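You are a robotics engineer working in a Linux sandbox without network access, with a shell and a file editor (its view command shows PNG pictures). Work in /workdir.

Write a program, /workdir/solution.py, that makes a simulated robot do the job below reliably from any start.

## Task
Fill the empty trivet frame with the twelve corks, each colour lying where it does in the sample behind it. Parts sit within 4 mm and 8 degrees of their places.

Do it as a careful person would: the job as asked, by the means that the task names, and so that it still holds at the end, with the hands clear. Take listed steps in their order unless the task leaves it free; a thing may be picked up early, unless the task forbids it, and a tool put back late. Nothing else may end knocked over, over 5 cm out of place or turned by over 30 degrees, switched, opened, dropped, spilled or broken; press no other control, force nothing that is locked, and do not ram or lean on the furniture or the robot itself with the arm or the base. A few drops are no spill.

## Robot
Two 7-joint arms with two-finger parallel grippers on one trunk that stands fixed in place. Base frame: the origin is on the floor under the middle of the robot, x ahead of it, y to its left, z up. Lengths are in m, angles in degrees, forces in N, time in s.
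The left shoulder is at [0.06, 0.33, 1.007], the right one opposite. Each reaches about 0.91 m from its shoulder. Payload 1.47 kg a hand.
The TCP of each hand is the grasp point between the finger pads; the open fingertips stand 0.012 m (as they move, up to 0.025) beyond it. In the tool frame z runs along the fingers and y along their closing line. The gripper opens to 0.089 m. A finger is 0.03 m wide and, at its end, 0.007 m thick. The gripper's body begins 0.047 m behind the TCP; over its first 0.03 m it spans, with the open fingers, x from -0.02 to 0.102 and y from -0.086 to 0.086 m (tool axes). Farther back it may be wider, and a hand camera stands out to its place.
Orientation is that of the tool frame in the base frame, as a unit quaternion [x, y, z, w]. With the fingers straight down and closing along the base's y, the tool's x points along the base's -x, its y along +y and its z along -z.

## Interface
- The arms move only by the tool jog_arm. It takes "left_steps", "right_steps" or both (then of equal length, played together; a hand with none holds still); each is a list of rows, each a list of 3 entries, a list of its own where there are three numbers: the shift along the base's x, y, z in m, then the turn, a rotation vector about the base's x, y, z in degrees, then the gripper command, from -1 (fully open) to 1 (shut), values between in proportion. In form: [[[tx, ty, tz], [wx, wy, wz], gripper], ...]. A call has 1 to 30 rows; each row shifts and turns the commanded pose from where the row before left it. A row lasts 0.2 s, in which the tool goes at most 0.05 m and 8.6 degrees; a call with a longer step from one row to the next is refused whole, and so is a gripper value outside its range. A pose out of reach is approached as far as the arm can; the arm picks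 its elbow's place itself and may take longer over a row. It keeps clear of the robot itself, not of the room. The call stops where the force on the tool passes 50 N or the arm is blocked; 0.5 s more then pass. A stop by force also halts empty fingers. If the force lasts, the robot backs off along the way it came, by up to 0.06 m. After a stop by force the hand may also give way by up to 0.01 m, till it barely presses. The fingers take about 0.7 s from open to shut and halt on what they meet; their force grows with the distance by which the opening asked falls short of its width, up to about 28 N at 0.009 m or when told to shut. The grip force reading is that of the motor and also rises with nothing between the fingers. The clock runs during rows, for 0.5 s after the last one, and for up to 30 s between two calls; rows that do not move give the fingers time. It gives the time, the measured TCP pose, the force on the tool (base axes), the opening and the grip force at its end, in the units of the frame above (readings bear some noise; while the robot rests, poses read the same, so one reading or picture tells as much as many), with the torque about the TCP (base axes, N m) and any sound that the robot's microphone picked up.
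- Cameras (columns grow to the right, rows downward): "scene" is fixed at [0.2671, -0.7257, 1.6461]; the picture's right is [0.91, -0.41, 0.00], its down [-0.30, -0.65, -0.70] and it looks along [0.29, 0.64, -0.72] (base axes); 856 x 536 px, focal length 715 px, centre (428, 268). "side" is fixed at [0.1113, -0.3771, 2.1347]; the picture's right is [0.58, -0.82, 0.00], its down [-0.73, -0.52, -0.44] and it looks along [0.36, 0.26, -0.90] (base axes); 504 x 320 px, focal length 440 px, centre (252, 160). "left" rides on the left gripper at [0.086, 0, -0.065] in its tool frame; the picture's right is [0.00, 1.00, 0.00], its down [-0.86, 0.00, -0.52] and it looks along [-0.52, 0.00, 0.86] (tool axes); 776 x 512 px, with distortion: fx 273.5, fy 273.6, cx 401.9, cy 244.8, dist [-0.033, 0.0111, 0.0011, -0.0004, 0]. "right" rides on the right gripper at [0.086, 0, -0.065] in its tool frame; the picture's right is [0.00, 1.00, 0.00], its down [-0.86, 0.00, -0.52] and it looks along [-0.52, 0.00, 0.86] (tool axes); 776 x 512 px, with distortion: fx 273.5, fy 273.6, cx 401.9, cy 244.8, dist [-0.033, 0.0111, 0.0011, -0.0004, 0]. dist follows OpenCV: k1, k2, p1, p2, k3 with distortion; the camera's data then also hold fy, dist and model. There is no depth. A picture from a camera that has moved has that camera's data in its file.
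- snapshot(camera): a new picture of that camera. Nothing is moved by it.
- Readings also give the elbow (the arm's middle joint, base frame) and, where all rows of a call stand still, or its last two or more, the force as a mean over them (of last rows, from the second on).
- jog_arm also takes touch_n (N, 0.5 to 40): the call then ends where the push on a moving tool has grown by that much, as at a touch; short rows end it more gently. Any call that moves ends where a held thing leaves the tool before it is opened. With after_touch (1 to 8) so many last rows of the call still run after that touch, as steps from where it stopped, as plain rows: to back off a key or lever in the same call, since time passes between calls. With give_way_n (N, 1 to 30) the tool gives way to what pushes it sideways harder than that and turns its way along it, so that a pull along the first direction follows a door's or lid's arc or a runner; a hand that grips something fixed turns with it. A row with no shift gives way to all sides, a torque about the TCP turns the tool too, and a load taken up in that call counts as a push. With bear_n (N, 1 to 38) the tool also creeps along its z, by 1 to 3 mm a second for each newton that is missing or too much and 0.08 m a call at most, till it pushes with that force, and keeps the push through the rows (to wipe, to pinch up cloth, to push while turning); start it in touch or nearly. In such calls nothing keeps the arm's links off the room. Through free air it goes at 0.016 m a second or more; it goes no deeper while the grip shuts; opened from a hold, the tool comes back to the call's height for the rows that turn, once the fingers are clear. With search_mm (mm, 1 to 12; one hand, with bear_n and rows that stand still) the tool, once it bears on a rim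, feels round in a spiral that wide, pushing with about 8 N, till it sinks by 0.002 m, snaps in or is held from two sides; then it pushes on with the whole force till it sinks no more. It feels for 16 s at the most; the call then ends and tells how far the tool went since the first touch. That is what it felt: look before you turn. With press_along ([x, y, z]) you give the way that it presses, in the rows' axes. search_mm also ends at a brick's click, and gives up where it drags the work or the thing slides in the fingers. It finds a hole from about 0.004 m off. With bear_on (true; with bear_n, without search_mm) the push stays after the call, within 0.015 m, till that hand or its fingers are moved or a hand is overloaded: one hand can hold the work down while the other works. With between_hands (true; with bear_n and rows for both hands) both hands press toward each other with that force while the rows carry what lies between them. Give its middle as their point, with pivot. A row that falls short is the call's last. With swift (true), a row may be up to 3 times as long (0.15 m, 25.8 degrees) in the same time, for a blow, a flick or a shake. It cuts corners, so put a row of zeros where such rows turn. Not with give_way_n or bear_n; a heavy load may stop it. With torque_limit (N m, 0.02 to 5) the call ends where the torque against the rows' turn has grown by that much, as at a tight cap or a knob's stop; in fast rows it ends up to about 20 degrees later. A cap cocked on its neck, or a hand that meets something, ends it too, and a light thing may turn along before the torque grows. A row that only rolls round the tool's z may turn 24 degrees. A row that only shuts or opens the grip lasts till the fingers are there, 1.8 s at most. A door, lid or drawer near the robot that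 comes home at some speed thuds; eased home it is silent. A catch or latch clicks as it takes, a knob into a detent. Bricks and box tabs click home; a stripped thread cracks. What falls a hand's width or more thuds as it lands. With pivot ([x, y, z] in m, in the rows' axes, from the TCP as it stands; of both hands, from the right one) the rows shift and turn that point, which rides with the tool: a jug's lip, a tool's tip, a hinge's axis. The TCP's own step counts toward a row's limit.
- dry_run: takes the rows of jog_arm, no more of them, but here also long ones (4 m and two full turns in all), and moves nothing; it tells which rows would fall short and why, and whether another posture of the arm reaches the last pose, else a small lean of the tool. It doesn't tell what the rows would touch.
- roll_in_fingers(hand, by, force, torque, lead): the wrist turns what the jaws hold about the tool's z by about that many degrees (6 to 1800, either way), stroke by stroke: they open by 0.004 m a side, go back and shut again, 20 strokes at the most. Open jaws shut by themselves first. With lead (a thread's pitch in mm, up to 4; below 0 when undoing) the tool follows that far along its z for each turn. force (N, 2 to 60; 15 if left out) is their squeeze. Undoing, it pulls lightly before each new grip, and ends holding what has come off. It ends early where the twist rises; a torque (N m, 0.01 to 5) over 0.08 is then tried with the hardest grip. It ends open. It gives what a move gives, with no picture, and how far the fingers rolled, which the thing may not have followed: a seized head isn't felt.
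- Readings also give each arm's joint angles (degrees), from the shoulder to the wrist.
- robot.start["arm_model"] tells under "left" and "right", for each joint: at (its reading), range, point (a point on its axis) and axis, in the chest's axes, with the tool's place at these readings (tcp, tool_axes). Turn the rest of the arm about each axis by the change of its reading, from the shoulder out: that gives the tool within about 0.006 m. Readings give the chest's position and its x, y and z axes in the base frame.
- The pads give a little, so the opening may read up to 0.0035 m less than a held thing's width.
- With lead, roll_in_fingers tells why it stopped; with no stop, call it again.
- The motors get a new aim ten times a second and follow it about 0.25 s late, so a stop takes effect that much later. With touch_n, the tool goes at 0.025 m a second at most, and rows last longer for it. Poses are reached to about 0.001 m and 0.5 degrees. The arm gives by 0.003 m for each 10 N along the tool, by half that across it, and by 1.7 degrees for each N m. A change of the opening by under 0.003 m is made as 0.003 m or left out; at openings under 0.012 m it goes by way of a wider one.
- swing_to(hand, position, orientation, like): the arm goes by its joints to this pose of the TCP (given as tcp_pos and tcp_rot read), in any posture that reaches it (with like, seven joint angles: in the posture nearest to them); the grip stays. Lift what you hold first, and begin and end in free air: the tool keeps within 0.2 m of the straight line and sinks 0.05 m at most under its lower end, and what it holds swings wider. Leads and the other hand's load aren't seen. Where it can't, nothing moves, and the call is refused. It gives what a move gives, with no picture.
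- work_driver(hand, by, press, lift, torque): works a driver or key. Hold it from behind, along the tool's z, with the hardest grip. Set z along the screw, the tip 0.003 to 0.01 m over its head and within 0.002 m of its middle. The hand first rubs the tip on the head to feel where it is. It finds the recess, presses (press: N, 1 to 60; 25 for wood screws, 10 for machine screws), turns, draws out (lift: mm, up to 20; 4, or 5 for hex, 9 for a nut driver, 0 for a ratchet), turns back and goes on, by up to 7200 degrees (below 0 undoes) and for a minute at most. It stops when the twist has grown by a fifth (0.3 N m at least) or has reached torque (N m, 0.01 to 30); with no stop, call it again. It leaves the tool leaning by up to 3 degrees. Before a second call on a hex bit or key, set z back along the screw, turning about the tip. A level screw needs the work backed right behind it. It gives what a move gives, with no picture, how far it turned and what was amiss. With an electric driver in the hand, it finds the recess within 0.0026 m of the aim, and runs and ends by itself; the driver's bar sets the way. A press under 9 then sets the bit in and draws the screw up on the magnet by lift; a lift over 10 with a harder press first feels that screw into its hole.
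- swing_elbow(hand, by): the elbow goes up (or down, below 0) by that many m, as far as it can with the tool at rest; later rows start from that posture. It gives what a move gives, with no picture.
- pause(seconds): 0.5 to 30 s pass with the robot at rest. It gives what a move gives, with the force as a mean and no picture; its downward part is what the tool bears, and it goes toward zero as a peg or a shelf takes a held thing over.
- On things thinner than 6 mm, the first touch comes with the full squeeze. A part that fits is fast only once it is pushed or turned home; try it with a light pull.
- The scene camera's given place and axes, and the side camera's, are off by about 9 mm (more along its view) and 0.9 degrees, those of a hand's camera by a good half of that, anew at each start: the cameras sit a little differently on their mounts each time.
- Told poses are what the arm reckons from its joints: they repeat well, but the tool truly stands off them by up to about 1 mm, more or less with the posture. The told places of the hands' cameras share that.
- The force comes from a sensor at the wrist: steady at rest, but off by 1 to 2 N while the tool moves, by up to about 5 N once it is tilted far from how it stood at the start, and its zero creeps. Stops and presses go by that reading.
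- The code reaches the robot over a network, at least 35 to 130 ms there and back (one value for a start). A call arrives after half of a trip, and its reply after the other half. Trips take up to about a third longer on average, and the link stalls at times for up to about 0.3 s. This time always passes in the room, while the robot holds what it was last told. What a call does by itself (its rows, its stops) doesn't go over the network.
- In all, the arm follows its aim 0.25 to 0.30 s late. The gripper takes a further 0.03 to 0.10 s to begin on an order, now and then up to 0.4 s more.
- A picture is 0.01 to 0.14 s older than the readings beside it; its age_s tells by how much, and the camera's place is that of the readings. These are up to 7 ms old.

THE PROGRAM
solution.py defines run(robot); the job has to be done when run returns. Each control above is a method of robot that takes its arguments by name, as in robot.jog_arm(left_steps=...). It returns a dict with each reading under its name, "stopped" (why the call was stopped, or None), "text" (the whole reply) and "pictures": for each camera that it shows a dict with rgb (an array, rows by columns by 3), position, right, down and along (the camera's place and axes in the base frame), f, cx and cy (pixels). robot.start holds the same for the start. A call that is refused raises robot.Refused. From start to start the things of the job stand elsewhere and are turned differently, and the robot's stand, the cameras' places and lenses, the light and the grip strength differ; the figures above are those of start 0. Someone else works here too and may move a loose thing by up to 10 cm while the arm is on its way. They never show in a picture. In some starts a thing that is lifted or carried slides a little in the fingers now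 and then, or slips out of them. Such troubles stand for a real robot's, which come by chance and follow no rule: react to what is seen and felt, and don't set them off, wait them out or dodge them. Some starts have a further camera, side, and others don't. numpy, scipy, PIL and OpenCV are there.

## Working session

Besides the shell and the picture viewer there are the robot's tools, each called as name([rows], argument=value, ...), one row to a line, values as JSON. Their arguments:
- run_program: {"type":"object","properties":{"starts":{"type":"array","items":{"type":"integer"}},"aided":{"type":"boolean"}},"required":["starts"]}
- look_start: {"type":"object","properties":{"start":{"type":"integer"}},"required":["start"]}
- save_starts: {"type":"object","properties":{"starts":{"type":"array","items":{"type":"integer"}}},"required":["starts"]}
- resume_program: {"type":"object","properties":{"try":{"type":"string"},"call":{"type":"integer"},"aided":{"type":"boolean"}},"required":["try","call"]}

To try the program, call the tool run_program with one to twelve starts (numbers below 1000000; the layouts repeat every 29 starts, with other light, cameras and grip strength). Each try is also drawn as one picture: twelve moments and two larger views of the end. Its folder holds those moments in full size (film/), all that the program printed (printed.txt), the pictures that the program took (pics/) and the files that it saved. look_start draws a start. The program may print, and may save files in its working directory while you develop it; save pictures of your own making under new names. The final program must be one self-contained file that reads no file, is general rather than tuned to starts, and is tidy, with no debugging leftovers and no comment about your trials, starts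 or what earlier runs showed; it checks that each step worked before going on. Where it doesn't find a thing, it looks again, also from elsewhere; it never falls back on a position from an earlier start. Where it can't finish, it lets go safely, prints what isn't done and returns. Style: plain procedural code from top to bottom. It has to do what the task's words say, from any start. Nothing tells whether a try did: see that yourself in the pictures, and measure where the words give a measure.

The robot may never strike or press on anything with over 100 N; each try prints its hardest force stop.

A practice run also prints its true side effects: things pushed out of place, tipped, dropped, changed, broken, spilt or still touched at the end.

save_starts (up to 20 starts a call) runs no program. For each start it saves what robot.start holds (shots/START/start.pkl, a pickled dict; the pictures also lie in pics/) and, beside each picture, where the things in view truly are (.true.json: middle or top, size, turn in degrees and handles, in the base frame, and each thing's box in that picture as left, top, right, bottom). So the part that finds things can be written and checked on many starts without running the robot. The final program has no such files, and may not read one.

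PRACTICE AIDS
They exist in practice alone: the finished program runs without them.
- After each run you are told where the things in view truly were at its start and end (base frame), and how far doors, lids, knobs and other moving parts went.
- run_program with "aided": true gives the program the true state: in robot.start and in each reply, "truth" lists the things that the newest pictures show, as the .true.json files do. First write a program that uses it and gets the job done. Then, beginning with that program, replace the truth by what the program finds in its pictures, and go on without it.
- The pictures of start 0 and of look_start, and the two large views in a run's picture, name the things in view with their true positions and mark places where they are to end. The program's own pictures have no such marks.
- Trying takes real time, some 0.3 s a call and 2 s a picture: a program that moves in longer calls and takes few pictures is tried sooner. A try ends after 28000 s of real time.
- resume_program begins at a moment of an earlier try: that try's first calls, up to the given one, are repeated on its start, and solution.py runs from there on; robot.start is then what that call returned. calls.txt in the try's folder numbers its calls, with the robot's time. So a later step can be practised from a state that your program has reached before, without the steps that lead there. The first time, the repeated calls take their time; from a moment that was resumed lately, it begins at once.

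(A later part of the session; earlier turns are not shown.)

run_program(starts=[0,1,5,8,10,12,14,15,16,17], aided=true)

```text
start 0: the program ran to its end; ended at 53 s after 44 calls; force stops 0; side effects: none; picture: runs/005_start0/film.png
truly, at the start (base frame, m): trivet frame middle [0.697, -0.055, 0.771], turned -88.0 degrees; wine-stained cork middle [0.607, -0.307, 0.776], turned -91.0 degrees; pale cork middle [0.609, 0.252, 0.776], turned -94.0 degrees; dark cork middle [0.691, -0.309, 0.776], turned -91.0 degrees; dark cork middle [0.601, 0.128, 0.776], turned -94.0 degrees; pale cork middle [0.685, 0.123, 0.776], turned -94.0 degrees; wine-stained cork middle [0.692, 0.247, 0.776], turned -94.0 degrees; pale cork middle [0.606, -0.369, 0.776], turned -91.0 degrees; dark cork middle [0.609, -0.245, 0.776], turned -91.0 degrees; wine-stained cork middle [0.605, 0.19, 0.776], turned -94.0 degrees; wine-stained cork middle [0.689, -0.371, 0.776], turned -91.0 degrees; dark cork middle [0.689, 0.185, 0.776], turned -94.0 degrees; pale cork middle [0.692, -0.247, 0.776], turned -91.0 degrees; cork tray middle [0.647, 0.188, 0.766], turned -94.0 degrees
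truly, at the end (base frame, m): trivet frame middle [0.697, -0.055, 0.771], turned -88.0 degrees; wine-stained cork middle [0.607, -0.307, 0.776], turned -91.0 degrees; pale cork middle [0.609, 0.252, 0.776], turned -94.0 degrees; dark cork middle [0.691, -0.309, 0.776], turned -91.0 degrees; dark cork middle [0.601, 0.128, 0.776], turned -94.0 degrees; pale cork middle [0.685, 0.123, 0.776], turned -94.0 degrees; wine-stained cork middle [0.692, 0.247, 0.776], turned -94.0 degrees; pale cork middle [0.606, -0.369, 0.776], turned -91.0 degrees; dark cork middle [0.609, -0.245, 0.776], turned -91.0 degrees; wine-stained cork middle [0.605, 0.19, 0.776], turned -94.0 degrees; wine-stained cork middle [0.689, -0.371, 0.776], turned -91.0 degrees; dark cork middle [0.689, 0.185, 0.776], turned -94.0 degrees; pale cork middle [0.692, -0.247, 0.776], turned -91.0 degrees; cork tray middle [0.649, -0.308, 0.766], turned -91.0 degrees; cork tray middle [0.647, 0.188, 0.766], turned -94.0 degrees; dip dish middle [0.82, -0.41, 0.78], turned -90.0 degrees
truly, parts that move: middle table drawer slides from 0 (shut) to 330 (open) mm: 0 at the start, 0 to 0 on the way, 0 at the end
9.2, -31.6, 127.9, -10.7, 69.0, -166.4] t 25.1 pics [] real 1.5
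move left [0.4 0.4 1. ] err mm [-0.2  0.1 -0.1] deg [ 0.    0.   -0.11] stop None gap 0.0636 gf 0.0 F [0.0, -0.2, 0.3] J [34.2, -33.0, -37.8, 134.9, -20.4, 73.3, -172.8] t 26.4 pics [] real 1.1
move right [ 0.45 -0.05  1.  ] err mm [ 0.4 -0.7  0.8] deg [ 0.   -0.11 -0.11] stop None gap 0.0888 gf 0.1 F [-0.2, 0.4, 0.2] J [-72.5, -59.6, 73.0, 105.7, 56.1, 96.0, 175.4] t 29.6 pics [] real 1.3
move right [ 0.617 -0.055  0.901] err mm [-0.5 -0.6 -0.1] deg [-0.11  0.34  0.  ] stop None gap 0.0888 gf 0.0 F [-0.9, -0.1, 0.4] J [-108.3, -65.6, 96.9, 78.1, 64.6, 89.0, 175.4] t 31.7 pics [] real 0.7
move right [ 0.667 -0.055  0.851] err mm [-22.8  -0.8  21.8] deg [-0.6  -3.66  0.05] stop None gap 0.0476 gf 0.0 F [-0.3, 0.6, 0.5] J [-120.1, -84.4, 77.9, 64.0, 90.9, 108.0, 175.2] t 33.6 pics [] real 0.8
move right [ 0.657 -0.085  0.871] err mm [-13.4  30.6   1.5] deg [ 2.82  4.05 45.32] stop None gap 0.0636 gf 0.1 F [-0.3, 0.2, 0.4] J [-120.2, -85.4, 76.3, 64.0, 92.5, 109.0, 175.4] t 35.0 pics [] real 0.6
move right [ 0.677 -0.085  0.861] err mm [-33.4  30.9  11.7] deg [ 4.32  2.7  90.18] stop None gap 0.0476 gf 0.1 F [-0.5, 0.7, 0.1] J [-119.7, -84.3, 78.1, 64.3, 90.7, 107.7, 175.3] t 37.2 pics [] real 0.7
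move right [ 0.677 -0.055  0.841] err mm [-33.6   0.9  31.3] deg [-15.27 -16.94  88.95] stop None gap 0.0476 gf 0.1 F [-0.5, 0.5, 0.4] J [-119.6, -84.4, 78.0, 64.4, 90.7, 107.7, 175.3] t 38.1 pics [] real 0.3
move right [ 0.687 -0.055  0.881] err mm [-43.6   0.9  -8.7] deg [-17.84  10.65 134.53] stop None gap 0.0888 gf 0.0 F [-0.7, 0.5, 0.0] J [-119.6, -84.4, 78.0, 64.4, 90.7, 107.7, 175.3] t 39.5 pics [] real 0.5
move right [ 0.667 -0.055  0.901] err mm [-1.3  0.6 -0.8] deg [0.22 0.04 0.05] stop None gap 0.048 gf 0.2 F [-0.7, -0.3, -0.2] J [-99.0, -94.3, 73.7, 93.9, 98.6, 82.1, -11.4] t 45.2 pics [] real 2.1
move right [ 0.649 -0.338  0.896] err mm [-0.5  0.2 -0.7] deg [ 0.08 -0.08  0.32] stop None gap 0.0888 gf 0.0 F [0.2, 0.0, 0.3] J [-130.6, -86.1, 73.8, 87.9, 86.8, 106.3, -129.9] t 48.3 pics [] real 0.9
move right [ 0.607 -0.308  0.836] err mm [ 0.  -0.1 -0.3] deg [-0.32 -0.   -0.16] stop None gap 0.064 gf 0.0 F [-0.2, -0.3, 0.0] J [-118.8, -92.7, 77.2, 102.2, 89.8, 102.9, -130.6] t 49.3 pics [] real 0.4
move right [ 0.45 -0.3   1.  ] err mm [ 0.5  0.7 -0.2] deg [-0.11  0.   -0.11] stop None gap 0.064 gf 0.1 F [-0.2, 0.1, 0.3] J [4.9, -16.1, -0.3, 128.1, -0.2, 68.0, -175.2] t 52.6 pics [] real 1.0

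start 1: the program ran to its end; ended at 51 s after 44 calls; force stops 0; side effects: none; picture: runs/005_start1/film.png
truly, at the start (base frame, m): trivet frame middle [0.657, -0.115, 0.771], turned -92.0 degrees; wine-stained cork middle [0.558, -0.35, 0.776], turned -89.0 degrees; pale cork middle [0.535, 0.177, 0.776], turned -89.0 degrees; dark cork middle [0.642, -0.349, 0.776], turned -89.0 degrees; dark cork middle [0.536, 0.053, 0.776], turned -89.0 degrees; pale cork middle [0.62, 0.054, 0.776], turned -89.0 degrees; wine-stained cork middle [0.619, 0.178, 0.776], turned -89.0 degrees; pale cork middle [0.559, -0.412, 0.776], turned -89.0 degrees; dark cork middle [0.557, -0.288, 0.776], turned -89.0 degrees; wine-stained cork middle [0.535, 0.115, 0.776], turned -89.0 degrees; wine-stained cork middle [0.643, -0.411, 0.776], turned -89.0 degrees; dark cork middle [0.619, 0.116, 0.776], turned -89.0 degrees; pale cork middle [0.641, -0.287, 0.776], turned -89.0 degrees; cork tray middle [0.6, -0.35, 0.766], turned -89.0 degrees; cork tray middle [0.577, 0.115, 0.766], turned -89.0 degrees; dip dish middle [0.77, -0.46, 0.78], turned -90.0 degrees
truly, at the end (base frame, m): trivet frame middle [0.657, -0.115, 0.771], turned -92.0 degrees; wine-stained cork middle [0.558, -0.35, 0.776], turned -89.0 degrees; pale cork middle [0.535, 0.177, 0.776], turned -89.0 degrees; dark cork middle [0.642, -0.349, 0.776], turned -89.0 degrees; dark cork middle [0.536, 0.053, 0.776], turned -89.0 degrees; pale cork middle [0.62, 0.054, 0.776], turned -89.0 degrees; wine-stained cork middle [0.619, 0.178, 0.776], turned -89.0 degrees; pale cork middle [0.559, -0.412, 0.776], turned -89.0 degrees; dark cork middle [0.557, -0.288, 0.776], turned -89.0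 degrees; wine-stained cork middle [0.535, 0.115, 0.776], turned -89.0 degrees; wine-stained cork middle [0.643, -0.411, 0.776], turned -89.0 degrees; dark cork middle [0.619, 0.116, 0.776], turned -89.0 degrees; pale cork middle [0.641, -0.287, 0.776], turned -89.0 degrees; cork tray middle [0.6, -0.35, 0.766], turned -89.0 degrees; cork tray middle [0.577, 0.115, 0.766], turned -89.0 degrees; dip dish middle [0.77, -0.46, 0.78], turned -90.0 degrees
truly, parts that move: middle table drawer slides from 0 (shut) to 330 (open) mm: 0 at the start, 0 to 0 on the way, 0 at the end
ap 0.064 gf 0.1 F [0.6, 0.5, -0.1] J [57.1, -24.8, -45.5, 127.9, -18.4, 70.6, -159.6] t 24.6 pics [] real 1.1
move left [0.4 0.4 1. ] err mm [ 0.8 -1.1  0.2] deg [ 0.11  0.34 -0.11] stop None gap 0.064 gf 0.0 F [0.5, 0.6, -0.5] J [46.1, -38.3, -45.9, 133.8, -27.2, 77.0, -166.2] t 26.5 pics [] real 0.7
move right [ 0.45 -0.05  1.  ] err mm [0.8 1.  0.2] deg [-0.23  0.   -0.11] stop None gap 0.0888 gf 0.0 F [0.3, -0.7, 0.3] J [79.4, 1.7, -44.1, 110.0, 1.1, 68.9, -145.0] t 28.9 pics [] real 1.1
move right [ 0.577 -0.115  0.901] err mm [-0.3 -0.9  0.1] deg [0. 0. 0.] stop None gap 0.0888 gf 0.1 F [0.2, -0.2, 0.1] J [60.3, 27.1, -44.5, 100.7, 21.4, 61.0, -171.6] t 31.0 pics [] real 0.9
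move right [ 0.627 -0.115  0.851] err mm [-0.8  0.3  0. ] deg [ 0.13 -0.07  0.1 ] stop None gap 0.0475 gf 0.0 F [0.3, -0.2, 0.2] J [41.7, 48.0, -35.4, 72.1, 28.9, 80.0, -175.1] t 32.5 pics [] real 0.5
move right [ 0.617 -0.145  0.871] err mm [ 0.4 -0.3 -0.1] deg [ 0.27 -0.24 -0.03] stop None gap 0.0637 gf 0.1 F [0.3, -0.2, 0.3] J [56.6, 37.4, -48.4, 94.7, 31.2, 61.9, -136.0] t 34.7 pics [] real 0.8
move right [ 0.637 -0.145  0.861] err mm [ 0.6 -0.1 -0.9] deg [-0.    0.16 -0.  ] stop None gap 0.0475 gf 0.1 F [0.1, -0.3, 0.4] J [57.3, 46.2, -54.5, 88.1, 39.7, 66.9, -95.1] t 37.0 pics [] real 1.0
move right [ 0.637 -0.115  0.841] err mm [ 0.2 -0.3  0.3] deg [ 0.07  0.1  -0.06] stop None gap 0.0475 gf 0.1 F [0.5, -0.2, 0.4] J [45.6, 40.6, -42.0, 94.1, 59.1, 63.7, -110.7] t 38.9 pics [] real 1.1
move right [ 0.647 -0.115  0.881] err mm [-0.1 -0.4 -0.2] deg [0.09 0.11 0.28] stop None gap 0.0888 gf 0.2 F [0.1, -0.3, 0.3] J [75.9, 44.8, -64.7, 104.1, 49.4, 42.5, -53.4] t 41.3 pics [] real 1.1
move right [ 0.627 -0.115  0.901] err mm [-0.4 -0.1  0.7] deg [-0.4  -0.07 -0.32] stop None gap 0.0481 gf 0.0 F [0.2, -0.3, 0.1] J [88.2, 48.3, -75.7, 111.2, 57.9, 40.9, -12.1] t 43.6 pics [] real 0.8
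move right [ 0.6    -0.3795  0.896 ] err mm [ 1.1  0.6 -0.3] deg [-0.    0.49  0.16] stop None gap 0.0888 gf 0.1 F [0.1, -0.3, 0.6] J [46.7, 33.1, -61.9, 103.9, 32.4, 63.7, -116.8] t 46.9 pics [] real 1.3
move right [ 0.558  -0.3495  0.836 ] err mm [-0.7  0.2 -0.2] deg [-0.16 -0.32 -0.16] stop None gap 0.064 gf 0.0 F [0.3, -0.1, 0.2] J [55.6, 30.4, -62.2, 119.2, 35.1, 50.9, -116.7] t 48.1 pics [] real 0.6
move right [ 0.45 -0.3   1.  ] err mm [ 1.4 -0.3  1. ] deg [-0.34 -0.11  0.  ] stop None gap 0.064 gf 0.0 F [0.1, 0.0, 0.1] J [71.4, -32.0, -55.6, 126.5, -27.3, 74.8, -152.0] t 51.2 pics [] real 1.4

start 5: the program ran to its end; ended at 54 s after 44 calls; force stops 0; side effects: none; picture: runs/005_start5/film.png
truly, at the start (base frame, m): trivet frame middle [0.69, -0.12, 0.771], turned -90.0 degrees; wine-stained cork middle [0.608, -0.377, 0.776], turned -92.0 degrees; pale cork middle [0.602, 0.187, 0.776], turned -96.0 degrees; dark cork middle [0.692, -0.38, 0.776], turned -92.0 degrees; dark cork middle [0.588, 0.064, 0.776], turned -96.0 degrees; pale cork middle [0.672, 0.054, 0.776], turned -96.0 degrees; wine-stained cork middle [0.686, 0.178, 0.776], turned -96.0 degrees; pale cork middle [0.606, -0.439, 0.776], turned -92.0 degrees; dark cork middle [0.611, -0.315, 0.776], turned -92.0 degrees; wine-stained cork middle [0.595, 0.125, 0.776], turned -96.0 degrees; wine-stained cork middle [0.69, -0.442, 0.776], turned -92.0 degrees; dark cork middle [0.679, 0.116, 0.776], turned -96.0 degrees; pale cork middle [0.695, -0.318, 0.776], turned -92.0 degrees; cork tray middle [0.65, -0.379, 0.766], turned -92.0 degrees
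truly, at the end (base frame, m): trivet frame middle [0.69, -0.12, 0.771], turned -90.0 degrees; wine-stained cork middle [0.608, -0.377, 0.776], turned -92.0 degrees; pale cork middle [0.602, 0.187, 0.776], turned -96.0 degrees; dark cork middle [0.692, -0.38, 0.776], turned -92.0 degrees; dark cork middle [0.588, 0.064, 0.776], turned -96.0 degrees; pale cork middle [0.672, 0.054, 0.776], turned -96.0 degrees; wine-stained cork middle [0.686, 0.178, 0.776], turned -96.0 degrees; pale cork middle [0.606, -0.439, 0.776], turned -92.0 degrees; dark cork middle [0.611, -0.315, 0.776], turned -92.0 degrees; wine-stained cork middle [0.595, 0.125, 0.776], turned -96.0 degrees; wine-stained cork middle [0.69, -0.442, 0.776], turned -92.0 degrees; dark cork middle [0.679, 0.116, 0.776], turned -96.0 degrees; pale cork middle [0.695, -0.318, 0.776], turned -92.0 degrees; cork tray middle [0.65, -0.379, 0.766], turned -92.0 degrees; cork tray middle [0.637, 0.121, 0.766], turned -96.0 degrees
truly, parts that move: middle table drawer slides from 0 (shut) to 330 (open) mm: 0 at the start, 0 to 0 on the way, 0 at the end
0.6, 128.6, -0.6, 67.7, -175.0] t 27.7 pics [] real 1.1
move left [0.4 0.4 1. ] err mm [0.6 1.  0. ] deg [-0.69 -0.11  0.  ] stop None gap 0.0639 gf 0.0 F [0.9, 0.2, 0.2] J [29.9, -31.4, -35.1, 134.9, -17.6, 72.4, -175.5] t 28.9 pics [] real 0.9
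move right [ 0.45 -0.05  1.  ] err mm [ 1.1 -0.8  0.2] deg [-0.23  0.23 -0.11] stop None gap 0.0887 gf 0.1 F [0.7, -0.2, -0.3] J [134.5, -25.2, -86.9, 108.9, -26.2, 74.5, -124.4] t 31.3 pics [] real 1.2
move right [ 0.61  -0.12   0.901] err mm [-0.7  0.6 -0.2] deg [ 0.34 -0.23  0.11] stop None gap 0.0887 gf 0.0 F [-0.1, -0.2, -0.2] J [153.7, -44.4, -115.5, 91.3, -41.6, 71.2, -134.3] t 33.5 pics [] real 0.7
move right [ 0.66  -0.12   0.851] err mm [-0.2 -0.3 -0.4] deg [-0.13 -0.29 -0.1 ] stop None gap 0.0483 gf 0.0 F [-0.1, 0.0, -0.1] J [171.9, -63.0, -124.2, 57.2, -41.5, 89.4, -143.7] t 35.0 pics [] real 0.7
move right [ 0.65  -0.15   0.871] err mm [0.2 0.1 0.5] deg [-0.02  0.26  0.33] stop None gap 0.0643 gf 0.0 F [0.0, -0.2, -0.2] J [159.4, -47.0, -126.0, 84.0, -39.1, 69.4, -96.6] t 37.4 pics [] real 0.9
move right [ 0.67  -0.15   0.861] err mm [ 0.2  0.5 -0.5] deg [-0.08 -0.24 -0.16] stop None gap 0.0483 gf 0.1 F [-0.2, -0.2, -0.2] J [164.8, -48.3, -132.6, 79.0, -36.4, 68.2, -53.9] t 39.7 pics [] real 1.0
move right [ 0.67  -0.12   0.841] err mm [-0.4  0.5 -0.1] deg [ 0.07  0.1  -0.06] stop None gap 0.0483 gf 0.0 F [0.1, -0.4, 0.1] J [150.1, -56.6, -121.1, 87.6, -27.1, 52.1, -63.1] t 41.6 pics [] real 0.8
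move right [ 0.68  -0.12   0.881] err mm [ 0.3 -0.8  0.3] deg [ 0.15 -0.26  0.08] stop None gap 0.0884 gf 0.1 F [0.0, -0.4, 0.0] J [165.0, -36.4, -137.4, 97.0, -46.1, 42.9, 4.0] t 44.2 pics [] real 0.9
move right [ 0.66  -0.12   0.901] err mm [ 0.3 -0.3  0.1] deg [ 0.02  0.04 -0.11] stop None gap 0.0483 gf 0.0 F [-0.1, -0.3, -0.1] J [159.4, -31.0, -132.3, 105.0, -52.1, 39.0, 55.9] t 46.5 pics [] real 0.8
move right [ 0.6503 -0.4085  0.896 ] err mm [-0.4  0.4  0.1] deg [ 0.08 -0.08  0.16] stop None gap 0.0884 gf 0.1 F [0.4, 0.0, 0.2] J [125.5, -48.2, -113.2, 89.0, -45.5, 73.6, -71.4] t 49.7 pics [] real 1.2
move right [ 0.6083 -0.3785  0.836 ] err mm [-0.3  0.   0.5] deg [-0.24  0.08 -0.  ] stop None gap 0.0643 gf 0.0 F [-0.2, -0.3, 0.1] J [120.8, -47.4, -112.9, 104.2, -49.3, 63.8, -63.9] t 50.8 pics [] real 0.6
move right [ 0.45 -0.3   1.  ] err mm [ 0.4 -0.2 -0.8] deg [-0.23  0.23  0.  ] stop None gap 0.0643 gf 0.2 F [-0.1, -0.3, -0.2] J [90.0, -52.3, -62.3, 124.4, -44.5, 87.8, -136.9] t 54.2 pics [] real 1.1

start 8: the program ran to its end; ended at 52 s after 44 calls; force stops 0; side effects: none; picture: runs/005_start8/film.png
truly, at the start (base frame, m): trivet frame middle [0.74, 0.03, 0.771], turned -90.0 degrees; wine-stained cork middle [0.646, -0.21, 0.776], turned -91.0 degrees; pale cork middle [0.67, 0.33, 0.776], turned -89.0 degrees; dark cork middle [0.73, -0.212, 0.776], turned -91.0 degrees; dark cork middle [0.673, 0.206, 0.776], turned -89.0 degrees; pale cork middle [0.757, 0.208, 0.776], turned -89.0 degrees; wine-stained cork middle [0.754, 0.332, 0.776], turned -89.0 degrees; pale cork middle [0.645, -0.272, 0.776], turned -91.0 degrees; dark cork middle [0.647, -0.148, 0.776], turned -91.0 degrees; wine-stained cork middle [0.672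, 0.268, 0.776], turned -89.0 degrees; wine-stained cork middle [0.729, -0.274, 0.776], turned -91.0 degrees; dark cork middle [0.756, 0.27, 0.776], turned -89.0 degrees; pale cork middle [0.731, -0.15, 0.776], turned -91.0 degrees; cork tray middle [0.714, 0.269, 0.766], turned -89.0 degrees
truly, at the end (base frame, m): trivet frame middle [0.74, 0.03, 0.771], turned -90.0 degrees; wine-stained cork middle [0.646, -0.21, 0.776], turned -91.0 degrees; pale cork middle [0.67, 0.33, 0.776], turned -89.0 degrees; dark cork middle [0.73, -0.212, 0.776], turned -91.0 degrees; dark cork middle [0.673, 0.206, 0.776], turned -89.0 degrees; pale cork middle [0.757, 0.208, 0.776], turned -89.0 degrees; wine-stained cork middle [0.754, 0.332, 0.776], turned -89.0 degrees; pale cork middle [0.645, -0.272, 0.776], turned -91.0 degrees; dark cork middle [0.647, -0.148, 0.776], turned -91.0 degrees; wine-stained cork middle [0.672, 0.268, 0.776], turned -89.0 degrees; wine-stained cork middle [0.729, -0.274, 0.776], turned -91.0 degrees; dark cork middle [0.756, 0.27, 0.776], turned -89.0 degrees; pale cork middle [0.731, -0.15, 0.776], turned -91.0 degrees; cork tray middle [0.688, -0.211, 0.766], turned -91.0 degrees; cork tray middle [0.714, 0.269, 0.766], turned -89.0 degrees
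truly, parts that move: middle table drawer slides from 0 (shut) to 330 (open) mm: 0 at the start, 0 to 0 on the way, 0 at the end
5, -30.2, -53.8, 127.0, -25.1, 73.4, -154.1] t 25.5 pics [] real 1.2
move left [0.4 0.4 1. ] err mm [-0.6  1.   0.2] deg [-0.11 -0.11  0.11] stop None gap 0.0636 gf 0.1 F [-0.5, 0.2, 0.2] J [54.4, -45.6, -50.7, 133.5, -33.9, 81.0, -160.1] t 26.6 pics [] real 0.8
move right [ 0.45 -0.05  1.  ] err mm [ 0.7 -0.6  1.2] deg [0. 0. 0.] stop None gap 0.0889 gf 0.1 F [-0.1, -0.4, -0.3] J [-72.6, -59.5, 73.1, 105.5, 56.0, 96.0, 175.4] t 29.8 pics [] real 1.1
move right [0.66  0.03  0.901] err mm [-90.4 -36.4  42.2] deg [-0.64  0.96  0.46] stop None gap 0.0889 gf 0.1 F [-0.1, -0.3, -0.2] J [-102.5, -86.6, 65.7, 81.5, 91.3, 113.0, 175.4] t 31.4 pics [] real 0.6
move right [0.71  0.03  0.851] err mm [-137.9  -35.    89. ] deg [-9.06  4.77 -0.69] stop None gap 0.048 gf 0.1 F [-0.1, -0.6, 0.1] J [-102.8, -86.7, 66.2, 81.1, 91.6, 112.5, 175.5] t 33.5 pics [] real 0.9
move right [0.7   0.    0.871] err mm [-127.9   -5.1   69. ] deg [-4.37  2.03 45.37] stop None gap 0.064 gf 0.1 F [0.0, -0.5, 0.3] J [-102.8, -86.7, 66.1, 81.1, 91.6, 112.5, 175.5] t 34.9 pics [] real 0.4
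move right [0.72  0.    0.861] err mm [-147.9   -5.1   79. ] deg [-11.     1.41  90.04] stop None gap 0.048 gf 0.1 F [-0.1, -0.5, 0.2] J [-102.8, -86.7, 66.1, 81.1, 91.6, 112.5, 175.5] t 36.2 pics [] real 0.5
move right [0.72  0.03  0.841] err mm [-147.9  -35.1   99. ] deg [-22.07 -21.12  87.91] stop None gap 0.048 gf 0.1 F [0.0, -0.7, 0.2] J [-102.8, -86.7, 66.1, 81.1, 91.6, 112.5, 175.5] t 37.0 pics [] real 0.4
move right [0.73  0.03  0.881] err mm [-157.9  -35.1   59. ] deg [-24.93   7.67 133.36] stop None gap 0.0884 gf 0.1 F [0.0, -0.7, 0.2] J [-102.8, -86.7, 66.1, 81.1, 91.6, 112.5, 175.5] t 38.4 pics [] real 0.5
move right [0.71  0.03  0.901] err mm [ 0.6 -0.1  0.1] deg [-0.34  0.04 -0.07] stop None gap 0.0484 gf 0.1 F [0.0, -0.3, -0.1] J [-112.3, -96.0, 65.6, 67.0, 103.5, 84.9, 4.5] t 44.0 pics [] real 2.2
move right [ 0.688 -0.241  0.896] err mm [-0.5 -0.2 -0.2] deg [0.16 0.32 0.32] stop None gap 0.0884 gf 0.1 F [-0.2, -0.1, 0.5] J [-133.1, -91.2, 66.0, 73.2, 98.6, 112.9, -114.6] t 47.0 pics [] real 1.2
move right [ 0.646 -0.211  0.836] err mm [0.2 0.  0.1] deg [-0.32 -0.   -0.16] stop None gap 0.0636 gf 0.0 F [0.3, -0.1, 0.1] J [-121.0, -100.4, 68.1, 88.8, 101.4, 111.1, -115.5] t 48.2 pics [] real 0.5
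move right [ 0.45 -0.3   1.  ] err mm [-0.6  0.4  0.2] deg [ 0.    0.   -0.11] stop None gap 0.0636 gf 0.1 F [-0.1, -0.1, 0.5] J [7.0, -16.3, -2.2, 128.2, -0.7, 68.1, -174.8] t 51.5 pics [] real 1.4

start 10: the program ran to its end; ended at 54 s after 44 calls; force stops 0; side effects: none; picture: runs/005_start10/film.png
truly, at the start (base frame, m): trivet frame middle [0.551, 0.029, 0.771], turned -81.0 degrees; wine-stained cork middle [0.458, -0.194, 0.776], turned -93.0 degrees; pale cork middle [0.434, 0.321, 0.776], turned -81.0 degrees; dark cork middle [0.542, -0.198, 0.776], turned -93.0 degrees; dark cork middle [0.453, 0.198, 0.776], turned -81.0 degrees; pale cork middle [0.536, 0.211, 0.776], turned -81.0 degrees; wine-stained cork middle [0.517, 0.334, 0.776], turned -81.0 degrees; pale cork middle [0.455, -0.256, 0.776], turned -93.0 degrees; dark cork middle [0.461, -0.132, 0.776], turned -93.0 degrees; wine-stained cork middle [0.444, 0.26, 0.776], turned -81.0 degrees; wine-stained cork middle [0.539, -0.26, 0.776], turned -93.0 degrees; dark cork middle [0.527, 0.272, 0.776], turned -81.0 degrees; pale cork middle [0.545, -0.136, 0.776], turned -93.0 degrees; cork tray middle [0.5, -0.196, 0.766], turned -93.0 degrees; cork tray middle [0.485, 0.266, 0.766], turned -81.0 degrees; dip dish middle [0.67, -0.31, 0.78], turned -90.0 degrees
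truly, at the end (base frame, m): trivet frame middle [0.551, 0.029, 0.771], turned -81.0 degrees; wine-stained cork middle [0.458, -0.194, 0.776], turned -93.0 degrees; pale cork middle [0.434, 0.321, 0.776], turned -81.0 degrees; dark cork middle [0.542, -0.198, 0.776], turned -93.0 degrees; dark cork middle [0.453, 0.198, 0.776], turned -81.0 degrees; pale cork middle [0.536, 0.211, 0.776], turned -81.0 degrees; wine-stained cork middle [0.517, 0.334, 0.776], turned -81.0 degrees; pale cork middle [0.455, -0.256, 0.776], turned -93.0 degrees; dark cork middle [0.461, -0.132, 0.776], turned -93.0 degrees; wine-stained cork middle [0.444, 0.26, 0.776], turned -81.0 degrees; wine-stained cork middle [0.539, -0.26, 0.776], turned -93.0 degrees; dark cork middle [0.527, 0.272, 0.776], turned -81.0 degrees; pale cork middle [0.545, -0.136, 0.776], turned -93.0 degrees; cork tray middle [0.5, -0.196, 0.766], turned -93.0 degrees; cork tray middle [0.485, 0.266, 0.766], turned -81.0 degrees; dip dish middle [0.67, -0.31, 0.78], turned -90.0 degrees
.5] deg [-0.34 -0.23  0.11] stop None gap 0.0636 gf 0.0 F [0.0, -0.1, 0.1] J [82.8, -43.7, -60.8, 125.7, -37.4, 81.1, -143.0] t 25.7 pics [] real 1.0
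move left [0.4 0.4 1. ] err mm [ 0.1  0.2 -0.5] deg [ 0.    0.34 -0.23] stop None gap 0.0636 gf 0.1 F [0.1, 0.0, 0.1] J [66.4, -56.2, -55.0, 131.8, -42.8, 89.5, -151.5] t 27.1 pics [] real 1.2
move right [ 0.45 -0.05  1.  ] err mm [-0.6 -1.8  0.2] deg [0. 0. 0.] stop None gap 0.0888 gf 0.1 F [-0.2, 0.2, 0.0] J [52.9, 0.6, -17.4, 110.8, 0.2, 68.7, -144.6] t 30.3 pics [] real 1.0
move right [0.471 0.029 0.901] err mm [0.3 0.9 0.7] deg [0. 0. 0.] stop None gap 0.0888 gf 0.1 F [-0.2, -0.1, 0.1] J [53.3, 18.6, -13.5, 104.7, 5.1, 57.3, -142.3] t 32.2 pics [] real 0.7
move right [0.521 0.029 0.851] err mm [ 0.1 -0.2 -0.3] deg [-0.11 -0.18  0.01] stop None gap 0.0477 gf 0.0 F [0.5, 0.0, 0.3] J [45.4, 37.1, -13.4, 83.8, 15.4, 70.7, -152.6] t 33.9 pics [] real 0.5
move right [ 0.511 -0.001  0.871] err mm [-0.2  0.4 -0.8] deg [ 0.19  0.17 -0.18] stop None gap 0.0636 gf 0.1 F [-0.1, 0.2, -0.1] J [58.2, 24.6, -25.3, 103.6, 12.9, 54.7, -107.4] t 37.0 pics [] real 1.1
move right [ 0.531 -0.001  0.861] err mm [-0.3 -0.3  0.7] deg [-0.08  0.08  0.4 ] stop None gap 0.0477 gf 0.1 F [0.2, 0.3, 0.1] J [62.5, 30.1, -32.6, 99.3, 18.9, 56.3, -67.6] t 39.4 pics [] real 0.8
move right [0.531 0.029 0.841] err mm [0.5 0.4 0.3] deg [-0.33 -0.18  0.04] stop None gap 0.0477 gf 0.0 F [0.0, 0.1, -0.3] J [49.4, 26.4, -19.2, 109.0, 46.9, 41.3, -91.9] t 41.3 pics [] real 0.7
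move right [0.541 0.029 0.881] err mm [ 0.  -0.6  0.1] deg [ 0.22 -0.25 -0.32] stop None gap 0.0888 gf 0.0 F [-0.5, -0.1, -0.4] J [85.8, 30.6, -50.6, 110.4, 17.3, 34.6, -15.1] t 43.8 pics [] real 1.0
move right [0.521 0.029 0.901] err mm [ 0.8  0.4 -0.3] deg [ 0.09 -0.18  0.14] stop None gap 0.048 gf 0.0 F [-0.5, 0.3, -0.4] J [103.2, 34.0, -66.5, 116.0, 25.3, 32.1, 26.4] t 46.1 pics [] real 0.9
move right [ 0.5   -0.226  0.896] err mm [-0.5 -0.8 -0.6] deg [0.08 0.08 0.08] stop None gap 0.0885 gf 0.1 F [0.1, 0.1, -0.3] J [75.6, 3.8, -63.1, 127.4, 4.5, 51.1, -80.4] t 49.3 pics [] real 1.2
move right [ 0.458 -0.196  0.836] err mm [0.9 0.  1. ] deg [-0.32 -0.   -0.08] stop None gap 0.0645 gf 0.0 F [0.0, 0.3, -0.2] J [82.5, 6.3, -63.8, 137.3, 8.3, 40.4, -77.4] t 50.4 pics [] real 0.5
move right [ 0.45 -0.3   1.  ] err mm [ 0.3 -0.3  0.3] deg [0.34 0.11 0.34] stop None gap 0.0645 gf 0.1 F [0.2, 0.7, -0.2] J [78.0, -38.3, -59.2, 126.1, -32.6, 78.0, -147.5] t 53.5 pics [] real 1.1

start 12: the program ran to its end; ended at 59 s after 44 calls; force stops 0; side effects: none; picture: runs/005_start12/film.png
truly, at the start (base frame, m): trivet frame middle [0.687, -0.055, 0.771], turned -88.0 degrees; wine-stained cork middle [0.605, -0.313, 0.776], turned -88.0 degrees; pale cork middle [0.598, 0.245, 0.776], turned -91.0 degrees; dark cork middle [0.689, -0.309, 0.776], turned -88.0 degrees; dark cork middle [0.595, 0.121, 0.776], turned -91.0 degrees; pale cork middle [0.679, 0.119, 0.776], turned -91.0 degrees; wine-stained cork middle [0.682, 0.243, 0.776], turned -91.0 degrees; pale cork middle [0.608, -0.375, 0.776], turned -88.0 degrees; dark cork middle [0.603, -0.251, 0.776], turned -88.0 degrees; wine-stained cork middle [0.596, 0.183, 0.776], turned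 -91.0 degrees; wine-stained cork middle [0.692, -0.371, 0.776], turned -88.0 degrees; dark cork middle [0.68, 0.181, 0.776], turned -91.0 degrees; pale cork middle [0.686, -0.247, 0.776], turned -88.0 degrees; cork tray middle [0.647, -0.311, 0.766], turned -88.0 degrees
truly, at the end (base frame, m): trivet frame middle [0.687, -0.055, 0.771], turned -88.0 degrees; wine-stained cork middle [0.605, -0.313, 0.776], turned -88.0 degrees; pale cork middle [0.598, 0.245, 0.776], turned -91.0 degrees; dark cork middle [0.689, -0.309, 0.776], turned -88.0 degrees; dark cork middle [0.595, 0.121, 0.776], turned -91.0 degrees; pale cork middle [0.679, 0.119, 0.776], turned -91.0 degrees; wine-stained cork middle [0.682, 0.243, 0.776], turned -91.0 degrees; pale cork middle [0.608, -0.375, 0.776], turned -88.0 degrees; dark cork middle [0.603, -0.251, 0.776], turned -88.0 degrees; wine-stained cork middle [0.596, 0.183, 0.776], turned -91.0 degrees; wine-stained cork middle [0.692, -0.371, 0.776], turned -88.0 degrees; dark cork middle [0.68, 0.181, 0.776], turned -91.0 degrees; pale cork middle [0.686, -0.247, 0.776], turned -88.0 degrees; cork tray middle [0.647, -0.311, 0.766], turned -88.0 degrees; cork tray middle [0.638, 0.182, 0.766], turned -91.0 degrees; dip dish middle [0.82, -0.41, 0.78], turned -90.0 degrees
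truly, parts that move: middle table drawer slides from 0 (shut) to 330 (open) mm: 0 at the start, 0 to 0 on the way, 0 at the end
top None gap 0.0635 gf 0.2 F [0.0, 0.0, 0.1] J [3.6, -16.6, 1.0, 128.8, 0.1, 67.3, -175.6] t 30.3 pics [] real 1.1
move left [0.4 0.4 1. ] err mm [-0.2 -0.2  0.5] deg [-0.23 -0.23 -0.11] stop None gap 0.0635 gf 0.1 F [0.0, -0.1, 0.2] J [29.2, -31.3, -34.1, 135.1, -17.6, 72.2, -175.4] t 31.6 pics [] real 1.0
move right [ 0.45 -0.05  1.  ] err mm [-0.9 -1.5  0.1] deg [ 0.    0.   -0.11] stop None gap 0.0887 gf 0.2 F [-0.1, 0.1, 0.1] J [99.5, 1.2, -64.4, 110.8, 1.2, 68.6, -145.3] t 34.8 pics [] real 1.1
move right [ 0.607 -0.055  0.901] err mm [0.2 0.7 0.4] deg [0.   0.   0.11] stop None gap 0.0887 gf 0.0 F [0.0, 0.0, 0.3] J [62.6, 41.7, -50.6, 83.9, 33.1, 70.1, -172.2] t 37.7 pics [] real 0.8
move right [ 0.657 -0.055  0.851] err mm [ 0.1 -0.1 -0.1] deg [-0.02  0.37  0.15] stop None gap 0.0477 gf 0.0 F [-0.1, -0.3, -0.3] J [39.9, 61.5, -39.8, 48.9, 37.6, 88.9, -170.1] t 39.2 pics [] real 0.6
move right [ 0.647 -0.085  0.871] err mm [0.6 0.2 0.5] deg [-0.13 -0.32  0.08] stop None gap 0.0635 gf 0.1 F [0.0, 0.1, 0.3] J [57.9, 51.0, -54.6, 77.7, 41.6, 71.9, -134.0] t 41.5 pics [] real 0.7
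move right [ 0.667 -0.085  0.861] err mm [-0.6 -0.3 -0.6] deg [-0.16 -0.   -0.16] stop None gap 0.0477 gf 0.1 F [0.1, 0.0, -0.1] J [55.8, 57.8, -58.8, 71.0, 48.2, 76.0, -90.5] t 43.8 pics [] real 0.9
move right [ 0.667 -0.055  0.841] err mm [0.3 0.2 0.1] deg [ 0.08  0.11 -0.14] stop None gap 0.0477 gf 0.0 F [-0.1, -0.3, -0.2] J [49.2, 52.2, -48.5, 80.0, 67.0, 70.4, -104.7] t 45.7 pics [] real 0.7
move right [ 0.677 -0.055  0.881] err mm [-0.5  0.5  0.4] deg [ 0.01 -0.29  0.27] stop None gap 0.0887 gf 0.0 F [0.0, 0.6, 0.6] J [74.0, 57.2, -68.0, 89.1, 56.4, 52.0, -48.9] t 48.2 pics [] real 0.8
move right [ 0.657 -0.055  0.901] err mm [ 1.1 -0.3  0. ] deg [0.11 0.04 0.02] stop None gap 0.048 gf 0.0 F [0.0, 0.7, 0.6] J [83.5, 59.6, -76.7, 96.9, 63.8, 50.3, -7.5] t 50.6 pics [] real 0.9
move right [ 0.6472 -0.341   0.896 ] err mm [0.  0.2 0.4] deg [ 0.08 -0.08  0.16] stop None gap 0.0887 gf 0.1 F [0.3, 0.0, -0.3] J [46.1, 44.6, -64.3, 91.6, 42.1, 71.0, -116.4] t 53.7 pics [] real 1.4
move right [ 0.6052 -0.311   0.836 ] err mm [-0.9  0.2 -1.1] deg [-0.08 -0.08  0.16] stop None gap 0.0639 gf 0.2 F [0.1, -0.1, 0.1] J [55.6, 43.5, -64.1, 106.5, 45.5, 60.3, -117.4] t 54.9 pics [] real 0.6
move right [ 0.45 -0.3   1.  ] err mm [ 0.3 -0.3  1.4] deg [ 0.   -0.11 -0.34] stop None gap 0.0639 gf 0.0 F [0.3, -0.1, 0.0] J [72.7, -33.5, -56.3, 126.5, -28.4, 75.5, -150.6] t 58.5 pics [] real 1.5

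start 14: the program ran to its end; ended at 54 s after 44 calls; force stops 0; side effects: none; picture: runs/005_start14/film.png
truly, at the start (base frame, m): trivet frame middle [0.743, -0.011, 0.771], turned -94.0 degrees; wine-stained cork middle [0.646, -0.248, 0.776], turned -87.0 degrees; pale cork middle [0.662, 0.3, 0.776], turned -94.0 degrees; dark cork middle [0.73, -0.243, 0.776], turned -87.0 degrees; dark cork middle [0.653, 0.176, 0.776], turned -94.0 degrees; pale cork middle [0.737, 0.17, 0.776], turned -94.0 degrees; wine-stained cork middle [0.746, 0.294, 0.776], turned -94.0 degrees; pale cork middle [0.649, -0.31, 0.776], turned -87.0 degrees; dark cork middle [0.642, -0.186, 0.776], turned -87.0 degrees; wine-stained cork middle [0.658, 0.238, 0.776], turned -94.0 degrees; wine-stained cork middle [0.733, -0.305, 0.776], turned -87.0 degrees; dark cork middle [0.742, 0.232, 0.776], turned -94.0 degrees; pale cork middle [0.726, -0.181, 0.776], turned -87.0 degrees
truly, at the end (base frame, m): trivet frame middle [0.743, -0.011, 0.771], turned -94.0 degrees; wine-stained cork middle [0.646, -0.248, 0.776], turned -87.0 degrees; pale cork middle [0.662, 0.3, 0.776], turned -94.0 degrees; dark cork middle [0.73, -0.243, 0.776], turned -87.0 degrees; dark cork middle [0.653, 0.176, 0.776], turned -94.0 degrees; pale cork middle [0.737, 0.17, 0.776], turned -94.0 degrees; wine-stained cork middle [0.746, 0.294, 0.776], turned -94.0 degrees; pale cork middle [0.649, -0.31, 0.776], turned -87.0 degrees; dark cork middle [0.642, -0.186, 0.776], turned -87.0 degrees; wine-stained cork middle [0.658, 0.238, 0.776], turned -94.0 degrees; wine-stained cork middle [0.733, -0.305, 0.776], turned -87.0 degrees; dark cork middle [0.742, 0.232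, 0.776], turned -94.0 degrees; pale cork middle [0.726, -0.181, 0.776], turned -87.0 degrees; cork tray middle [0.688, -0.246, 0.766], turned -87.0 degrees; cork tray middle [0.7, 0.235, 0.766], turned -94.0 degrees
truly, parts that move: middle table drawer slides from 0 (shut) to 330 (open) mm: 0 at the start, 0 to 0 on the way, 0 at the end
 -0.5, 68.2, -175.4] t 28.5 pics [] real 1.2
move left [0.4 0.4 1. ] err mm [-0.3  0.3  0.3] deg [-0.23 -0.11  0.23] stop None gap 0.064 gf 0.0 F [-0.2, 0.3, 0.0] J [29.0, -31.2, -34.0, 135.1, -17.5, 72.3, -175.3] t 29.7 pics [] real 1.0
move right [ 0.45 -0.05  1.  ] err mm [ 0.4 -0.4  1.4] deg [0. 0. 0.] stop None gap 0.0889 gf 0.0 F [-0.1, -0.1, -0.5] J [-72.6, -59.6, 73.0, 105.5, 56.1, 96.2, 175.3] t 32.9 pics [] real 1.1
move right [ 0.663 -0.011  0.901] err mm [-66.9 -11.8  30.3] deg [-0.11 -0.11  0.  ] stop None gap 0.0889 gf 0.1 F [0.0, 0.0, 0.1] J [-108.1, -84.9, 68.9, 75.4, 90.2, 111.6, 175.6] t 35.3 pics [] real 0.8
move right [ 0.713 -0.011  0.851] err mm [-113.3  -11.6   76.9] deg [-7.84  4.18 -0.59] stop None gap 0.0484 gf 0.1 F [0.2, 0.2, -0.3] J [-108.7, -84.9, 69.4, 74.7, 90.5, 111.2, 175.6] t 36.2 pics [] real 0.3
move right [ 0.703 -0.041  0.871] err mm [-103.3   18.3   57.1] deg [-1.5   1.4  45.22] stop None gap 0.0645 gf 0.0 F [0.1, 0.2, -0.5] J [-108.7, -84.9, 69.4, 74.7, 90.5, 111.2, 175.6] t 37.6 pics [] real 0.5
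move right [ 0.723 -0.041  0.861] err mm [-123.3   18.3   67. ] deg [-6.21  2.43 90.14] stop None gap 0.0484 gf 0.2 F [0.4, 0.0, -0.6] J [-108.7, -84.9, 69.4, 74.7, 90.5, 111.2, 175.6] t 38.5 pics [] real 0.3
move right [ 0.723 -0.011  0.841] err mm [-123.2  -11.7   87.1] deg [-19.58 -19.66  88.66] stop None gap 0.0484 gf 0.0 F [0.3, 0.2, -0.5] J [-108.7, -84.9, 69.4, 74.7, 90.5, 111.2, 175.6] t 39.4 pics [] real 0.4
move right [ 0.733 -0.011  0.881] err mm [-133.2  -11.7   47.1] deg [-23.55   9.7  133.54] stop None gap 0.0884 gf 0.1 F [0.2, 0.1, -0.3] J [-108.7, -84.9, 69.4, 74.7, 90.5, 111.2, 175.6] t 40.3 pics [] real 0.4
move right [ 0.713 -0.011  0.901] err mm [-0.9  0.1 -0.7] deg [-0.34  0.04 -0.07] stop None gap 0.0484 gf 0.0 F [0.4, 0.1, -0.2] J [-109.7, -94.2, 70.9, 74.7, 100.0, 82.3, -2.1] t 46.0 pics [] real 2.3
move right [ 0.6877 -0.2755  0.896 ] err mm [ 0.6  0.4 -0.7] deg [-0.    0.16 -0.16] stop None gap 0.0884 gf 0.1 F [0.2, 0.4, -0.2] J [-133.8, -87.5, 71.5, 74.4, 92.6, 108.7, -118.1] t 49.1 pics [] real 1.1
move right [ 0.6457 -0.2455  0.836 ] err mm [ 0.  -0.4  0.7] deg [ 0.   -0.16  0.16] stop None gap 0.0645 gf 0.1 F [0.5, 0.6, -0.2] J [-121.3, -95.2, 73.9, 90.7, 95.2, 106.0, -120.7] t 50.4 pics [] real 0.4
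move right [ 0.45 -0.3   1.  ] err mm [-0.3  0.8 -0.5] deg [-0.11  0.11 -0.11] stop None gap 0.0645 gf 0.1 F [0.4, 0.4, -0.1] J [6.3, -16.2, -1.6, 128.2, -0.6, 68.1, -175.0] t 54.4 pics [] real 1.3

start 15: the program ran to its end; ended at 54 s after 44 calls; force stops 0; side effects: none; picture: runs/005_start15/film.png
truly, at the start (base frame, m): trivet frame middle [0.644, -0.08, 0.771], turned -100.0 degrees; wine-stained cork middle [0.546, -0.322, 0.776], turned -88.0 degrees; pale cork middle [0.535, 0.214, 0.776], turned -84.0 degrees; dark cork middle [0.63, -0.319, 0.776], turned -88.0 degrees; dark cork middle [0.549, 0.09, 0.776], turned -84.0 degrees; pale cork middle [0.632, 0.1, 0.776], turned -84.0 degrees; wine-stained cork middle [0.619, 0.223, 0.776], turned -84.0 degrees; pale cork middle [0.549, -0.384, 0.776], turned -88.0 degrees; dark cork middle [0.544, -0.26, 0.776], turned -88.0 degrees; wine-stained cork middle [0.542, 0.152, 0.776], turned -84.0 degrees; wine-stained cork middle [0.633, -0.381, 0.776], turned -88.0 degrees; dark cork middle [0.625, 0.161, 0.776], turned -84.0 degrees; pale cork middle [0.628, -0.257, 0.776], turned -88.0 degrees; cork tray middle [0.588, -0.321, 0.766], turned -88.0 degrees; cork tray middle [0.584, 0.157, 0.766], turned -84.0 degrees
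truly, at the end (base frame, m): trivet frame middle [0.644, -0.08, 0.771], turned -100.0 degrees; wine-stained cork middle [0.546, -0.322, 0.776], turned -88.0 degrees; pale cork middle [0.535, 0.214, 0.776], turned -84.0 degrees; dark cork middle [0.63, -0.319, 0.776], turned -88.0 degrees; dark cork middle [0.549, 0.09, 0.776], turned -84.0 degrees; pale cork middle [0.632, 0.1, 0.776], turned -84.0 degrees; wine-stained cork middle [0.619, 0.223, 0.776], turned -84.0 degrees; pale cork middle [0.549, -0.384, 0.776], turned -88.0 degrees; dark cork middle [0.544, -0.26, 0.776], turned -88.0 degrees; wine-stained cork middle [0.542, 0.152, 0.776], turned -84.0 degrees; wine-stained cork middle [0.633, -0.381, 0.776], turned -88.0 degrees; dark cork middle [0.625, 0.161, 0.776], turned -84.0 degrees; pale cork middle [0.628, -0.257, 0.776], turned -88.0 degrees; cork tray middle [0.588, -0.321, 0.766], turned -88.0 degrees; cork tray middle [0.584, 0.157, 0.766], turned -84.0 degrees; dip dish middle [0.77, -0.41, 0.78], turned -90.0 degrees
.0 F [-0.3, 0.6, 0.4] J [56.9, -23.9, -45.8, 127.3, -17.6, 71.0, -160.0] t 25.5 pics [] real 1.3
move left [0.4 0.4 1. ] err mm [ 0.7 -1.3 -0.4] deg [ 0.11 -0.23 -0.23] stop None gap 0.0643 gf 0.1 F [0.0, 0.5, -0.1] J [45.5, -38.6, -45.4, 134.4, -27.4, 76.3, -166.2] t 27.5 pics [] real 1.3
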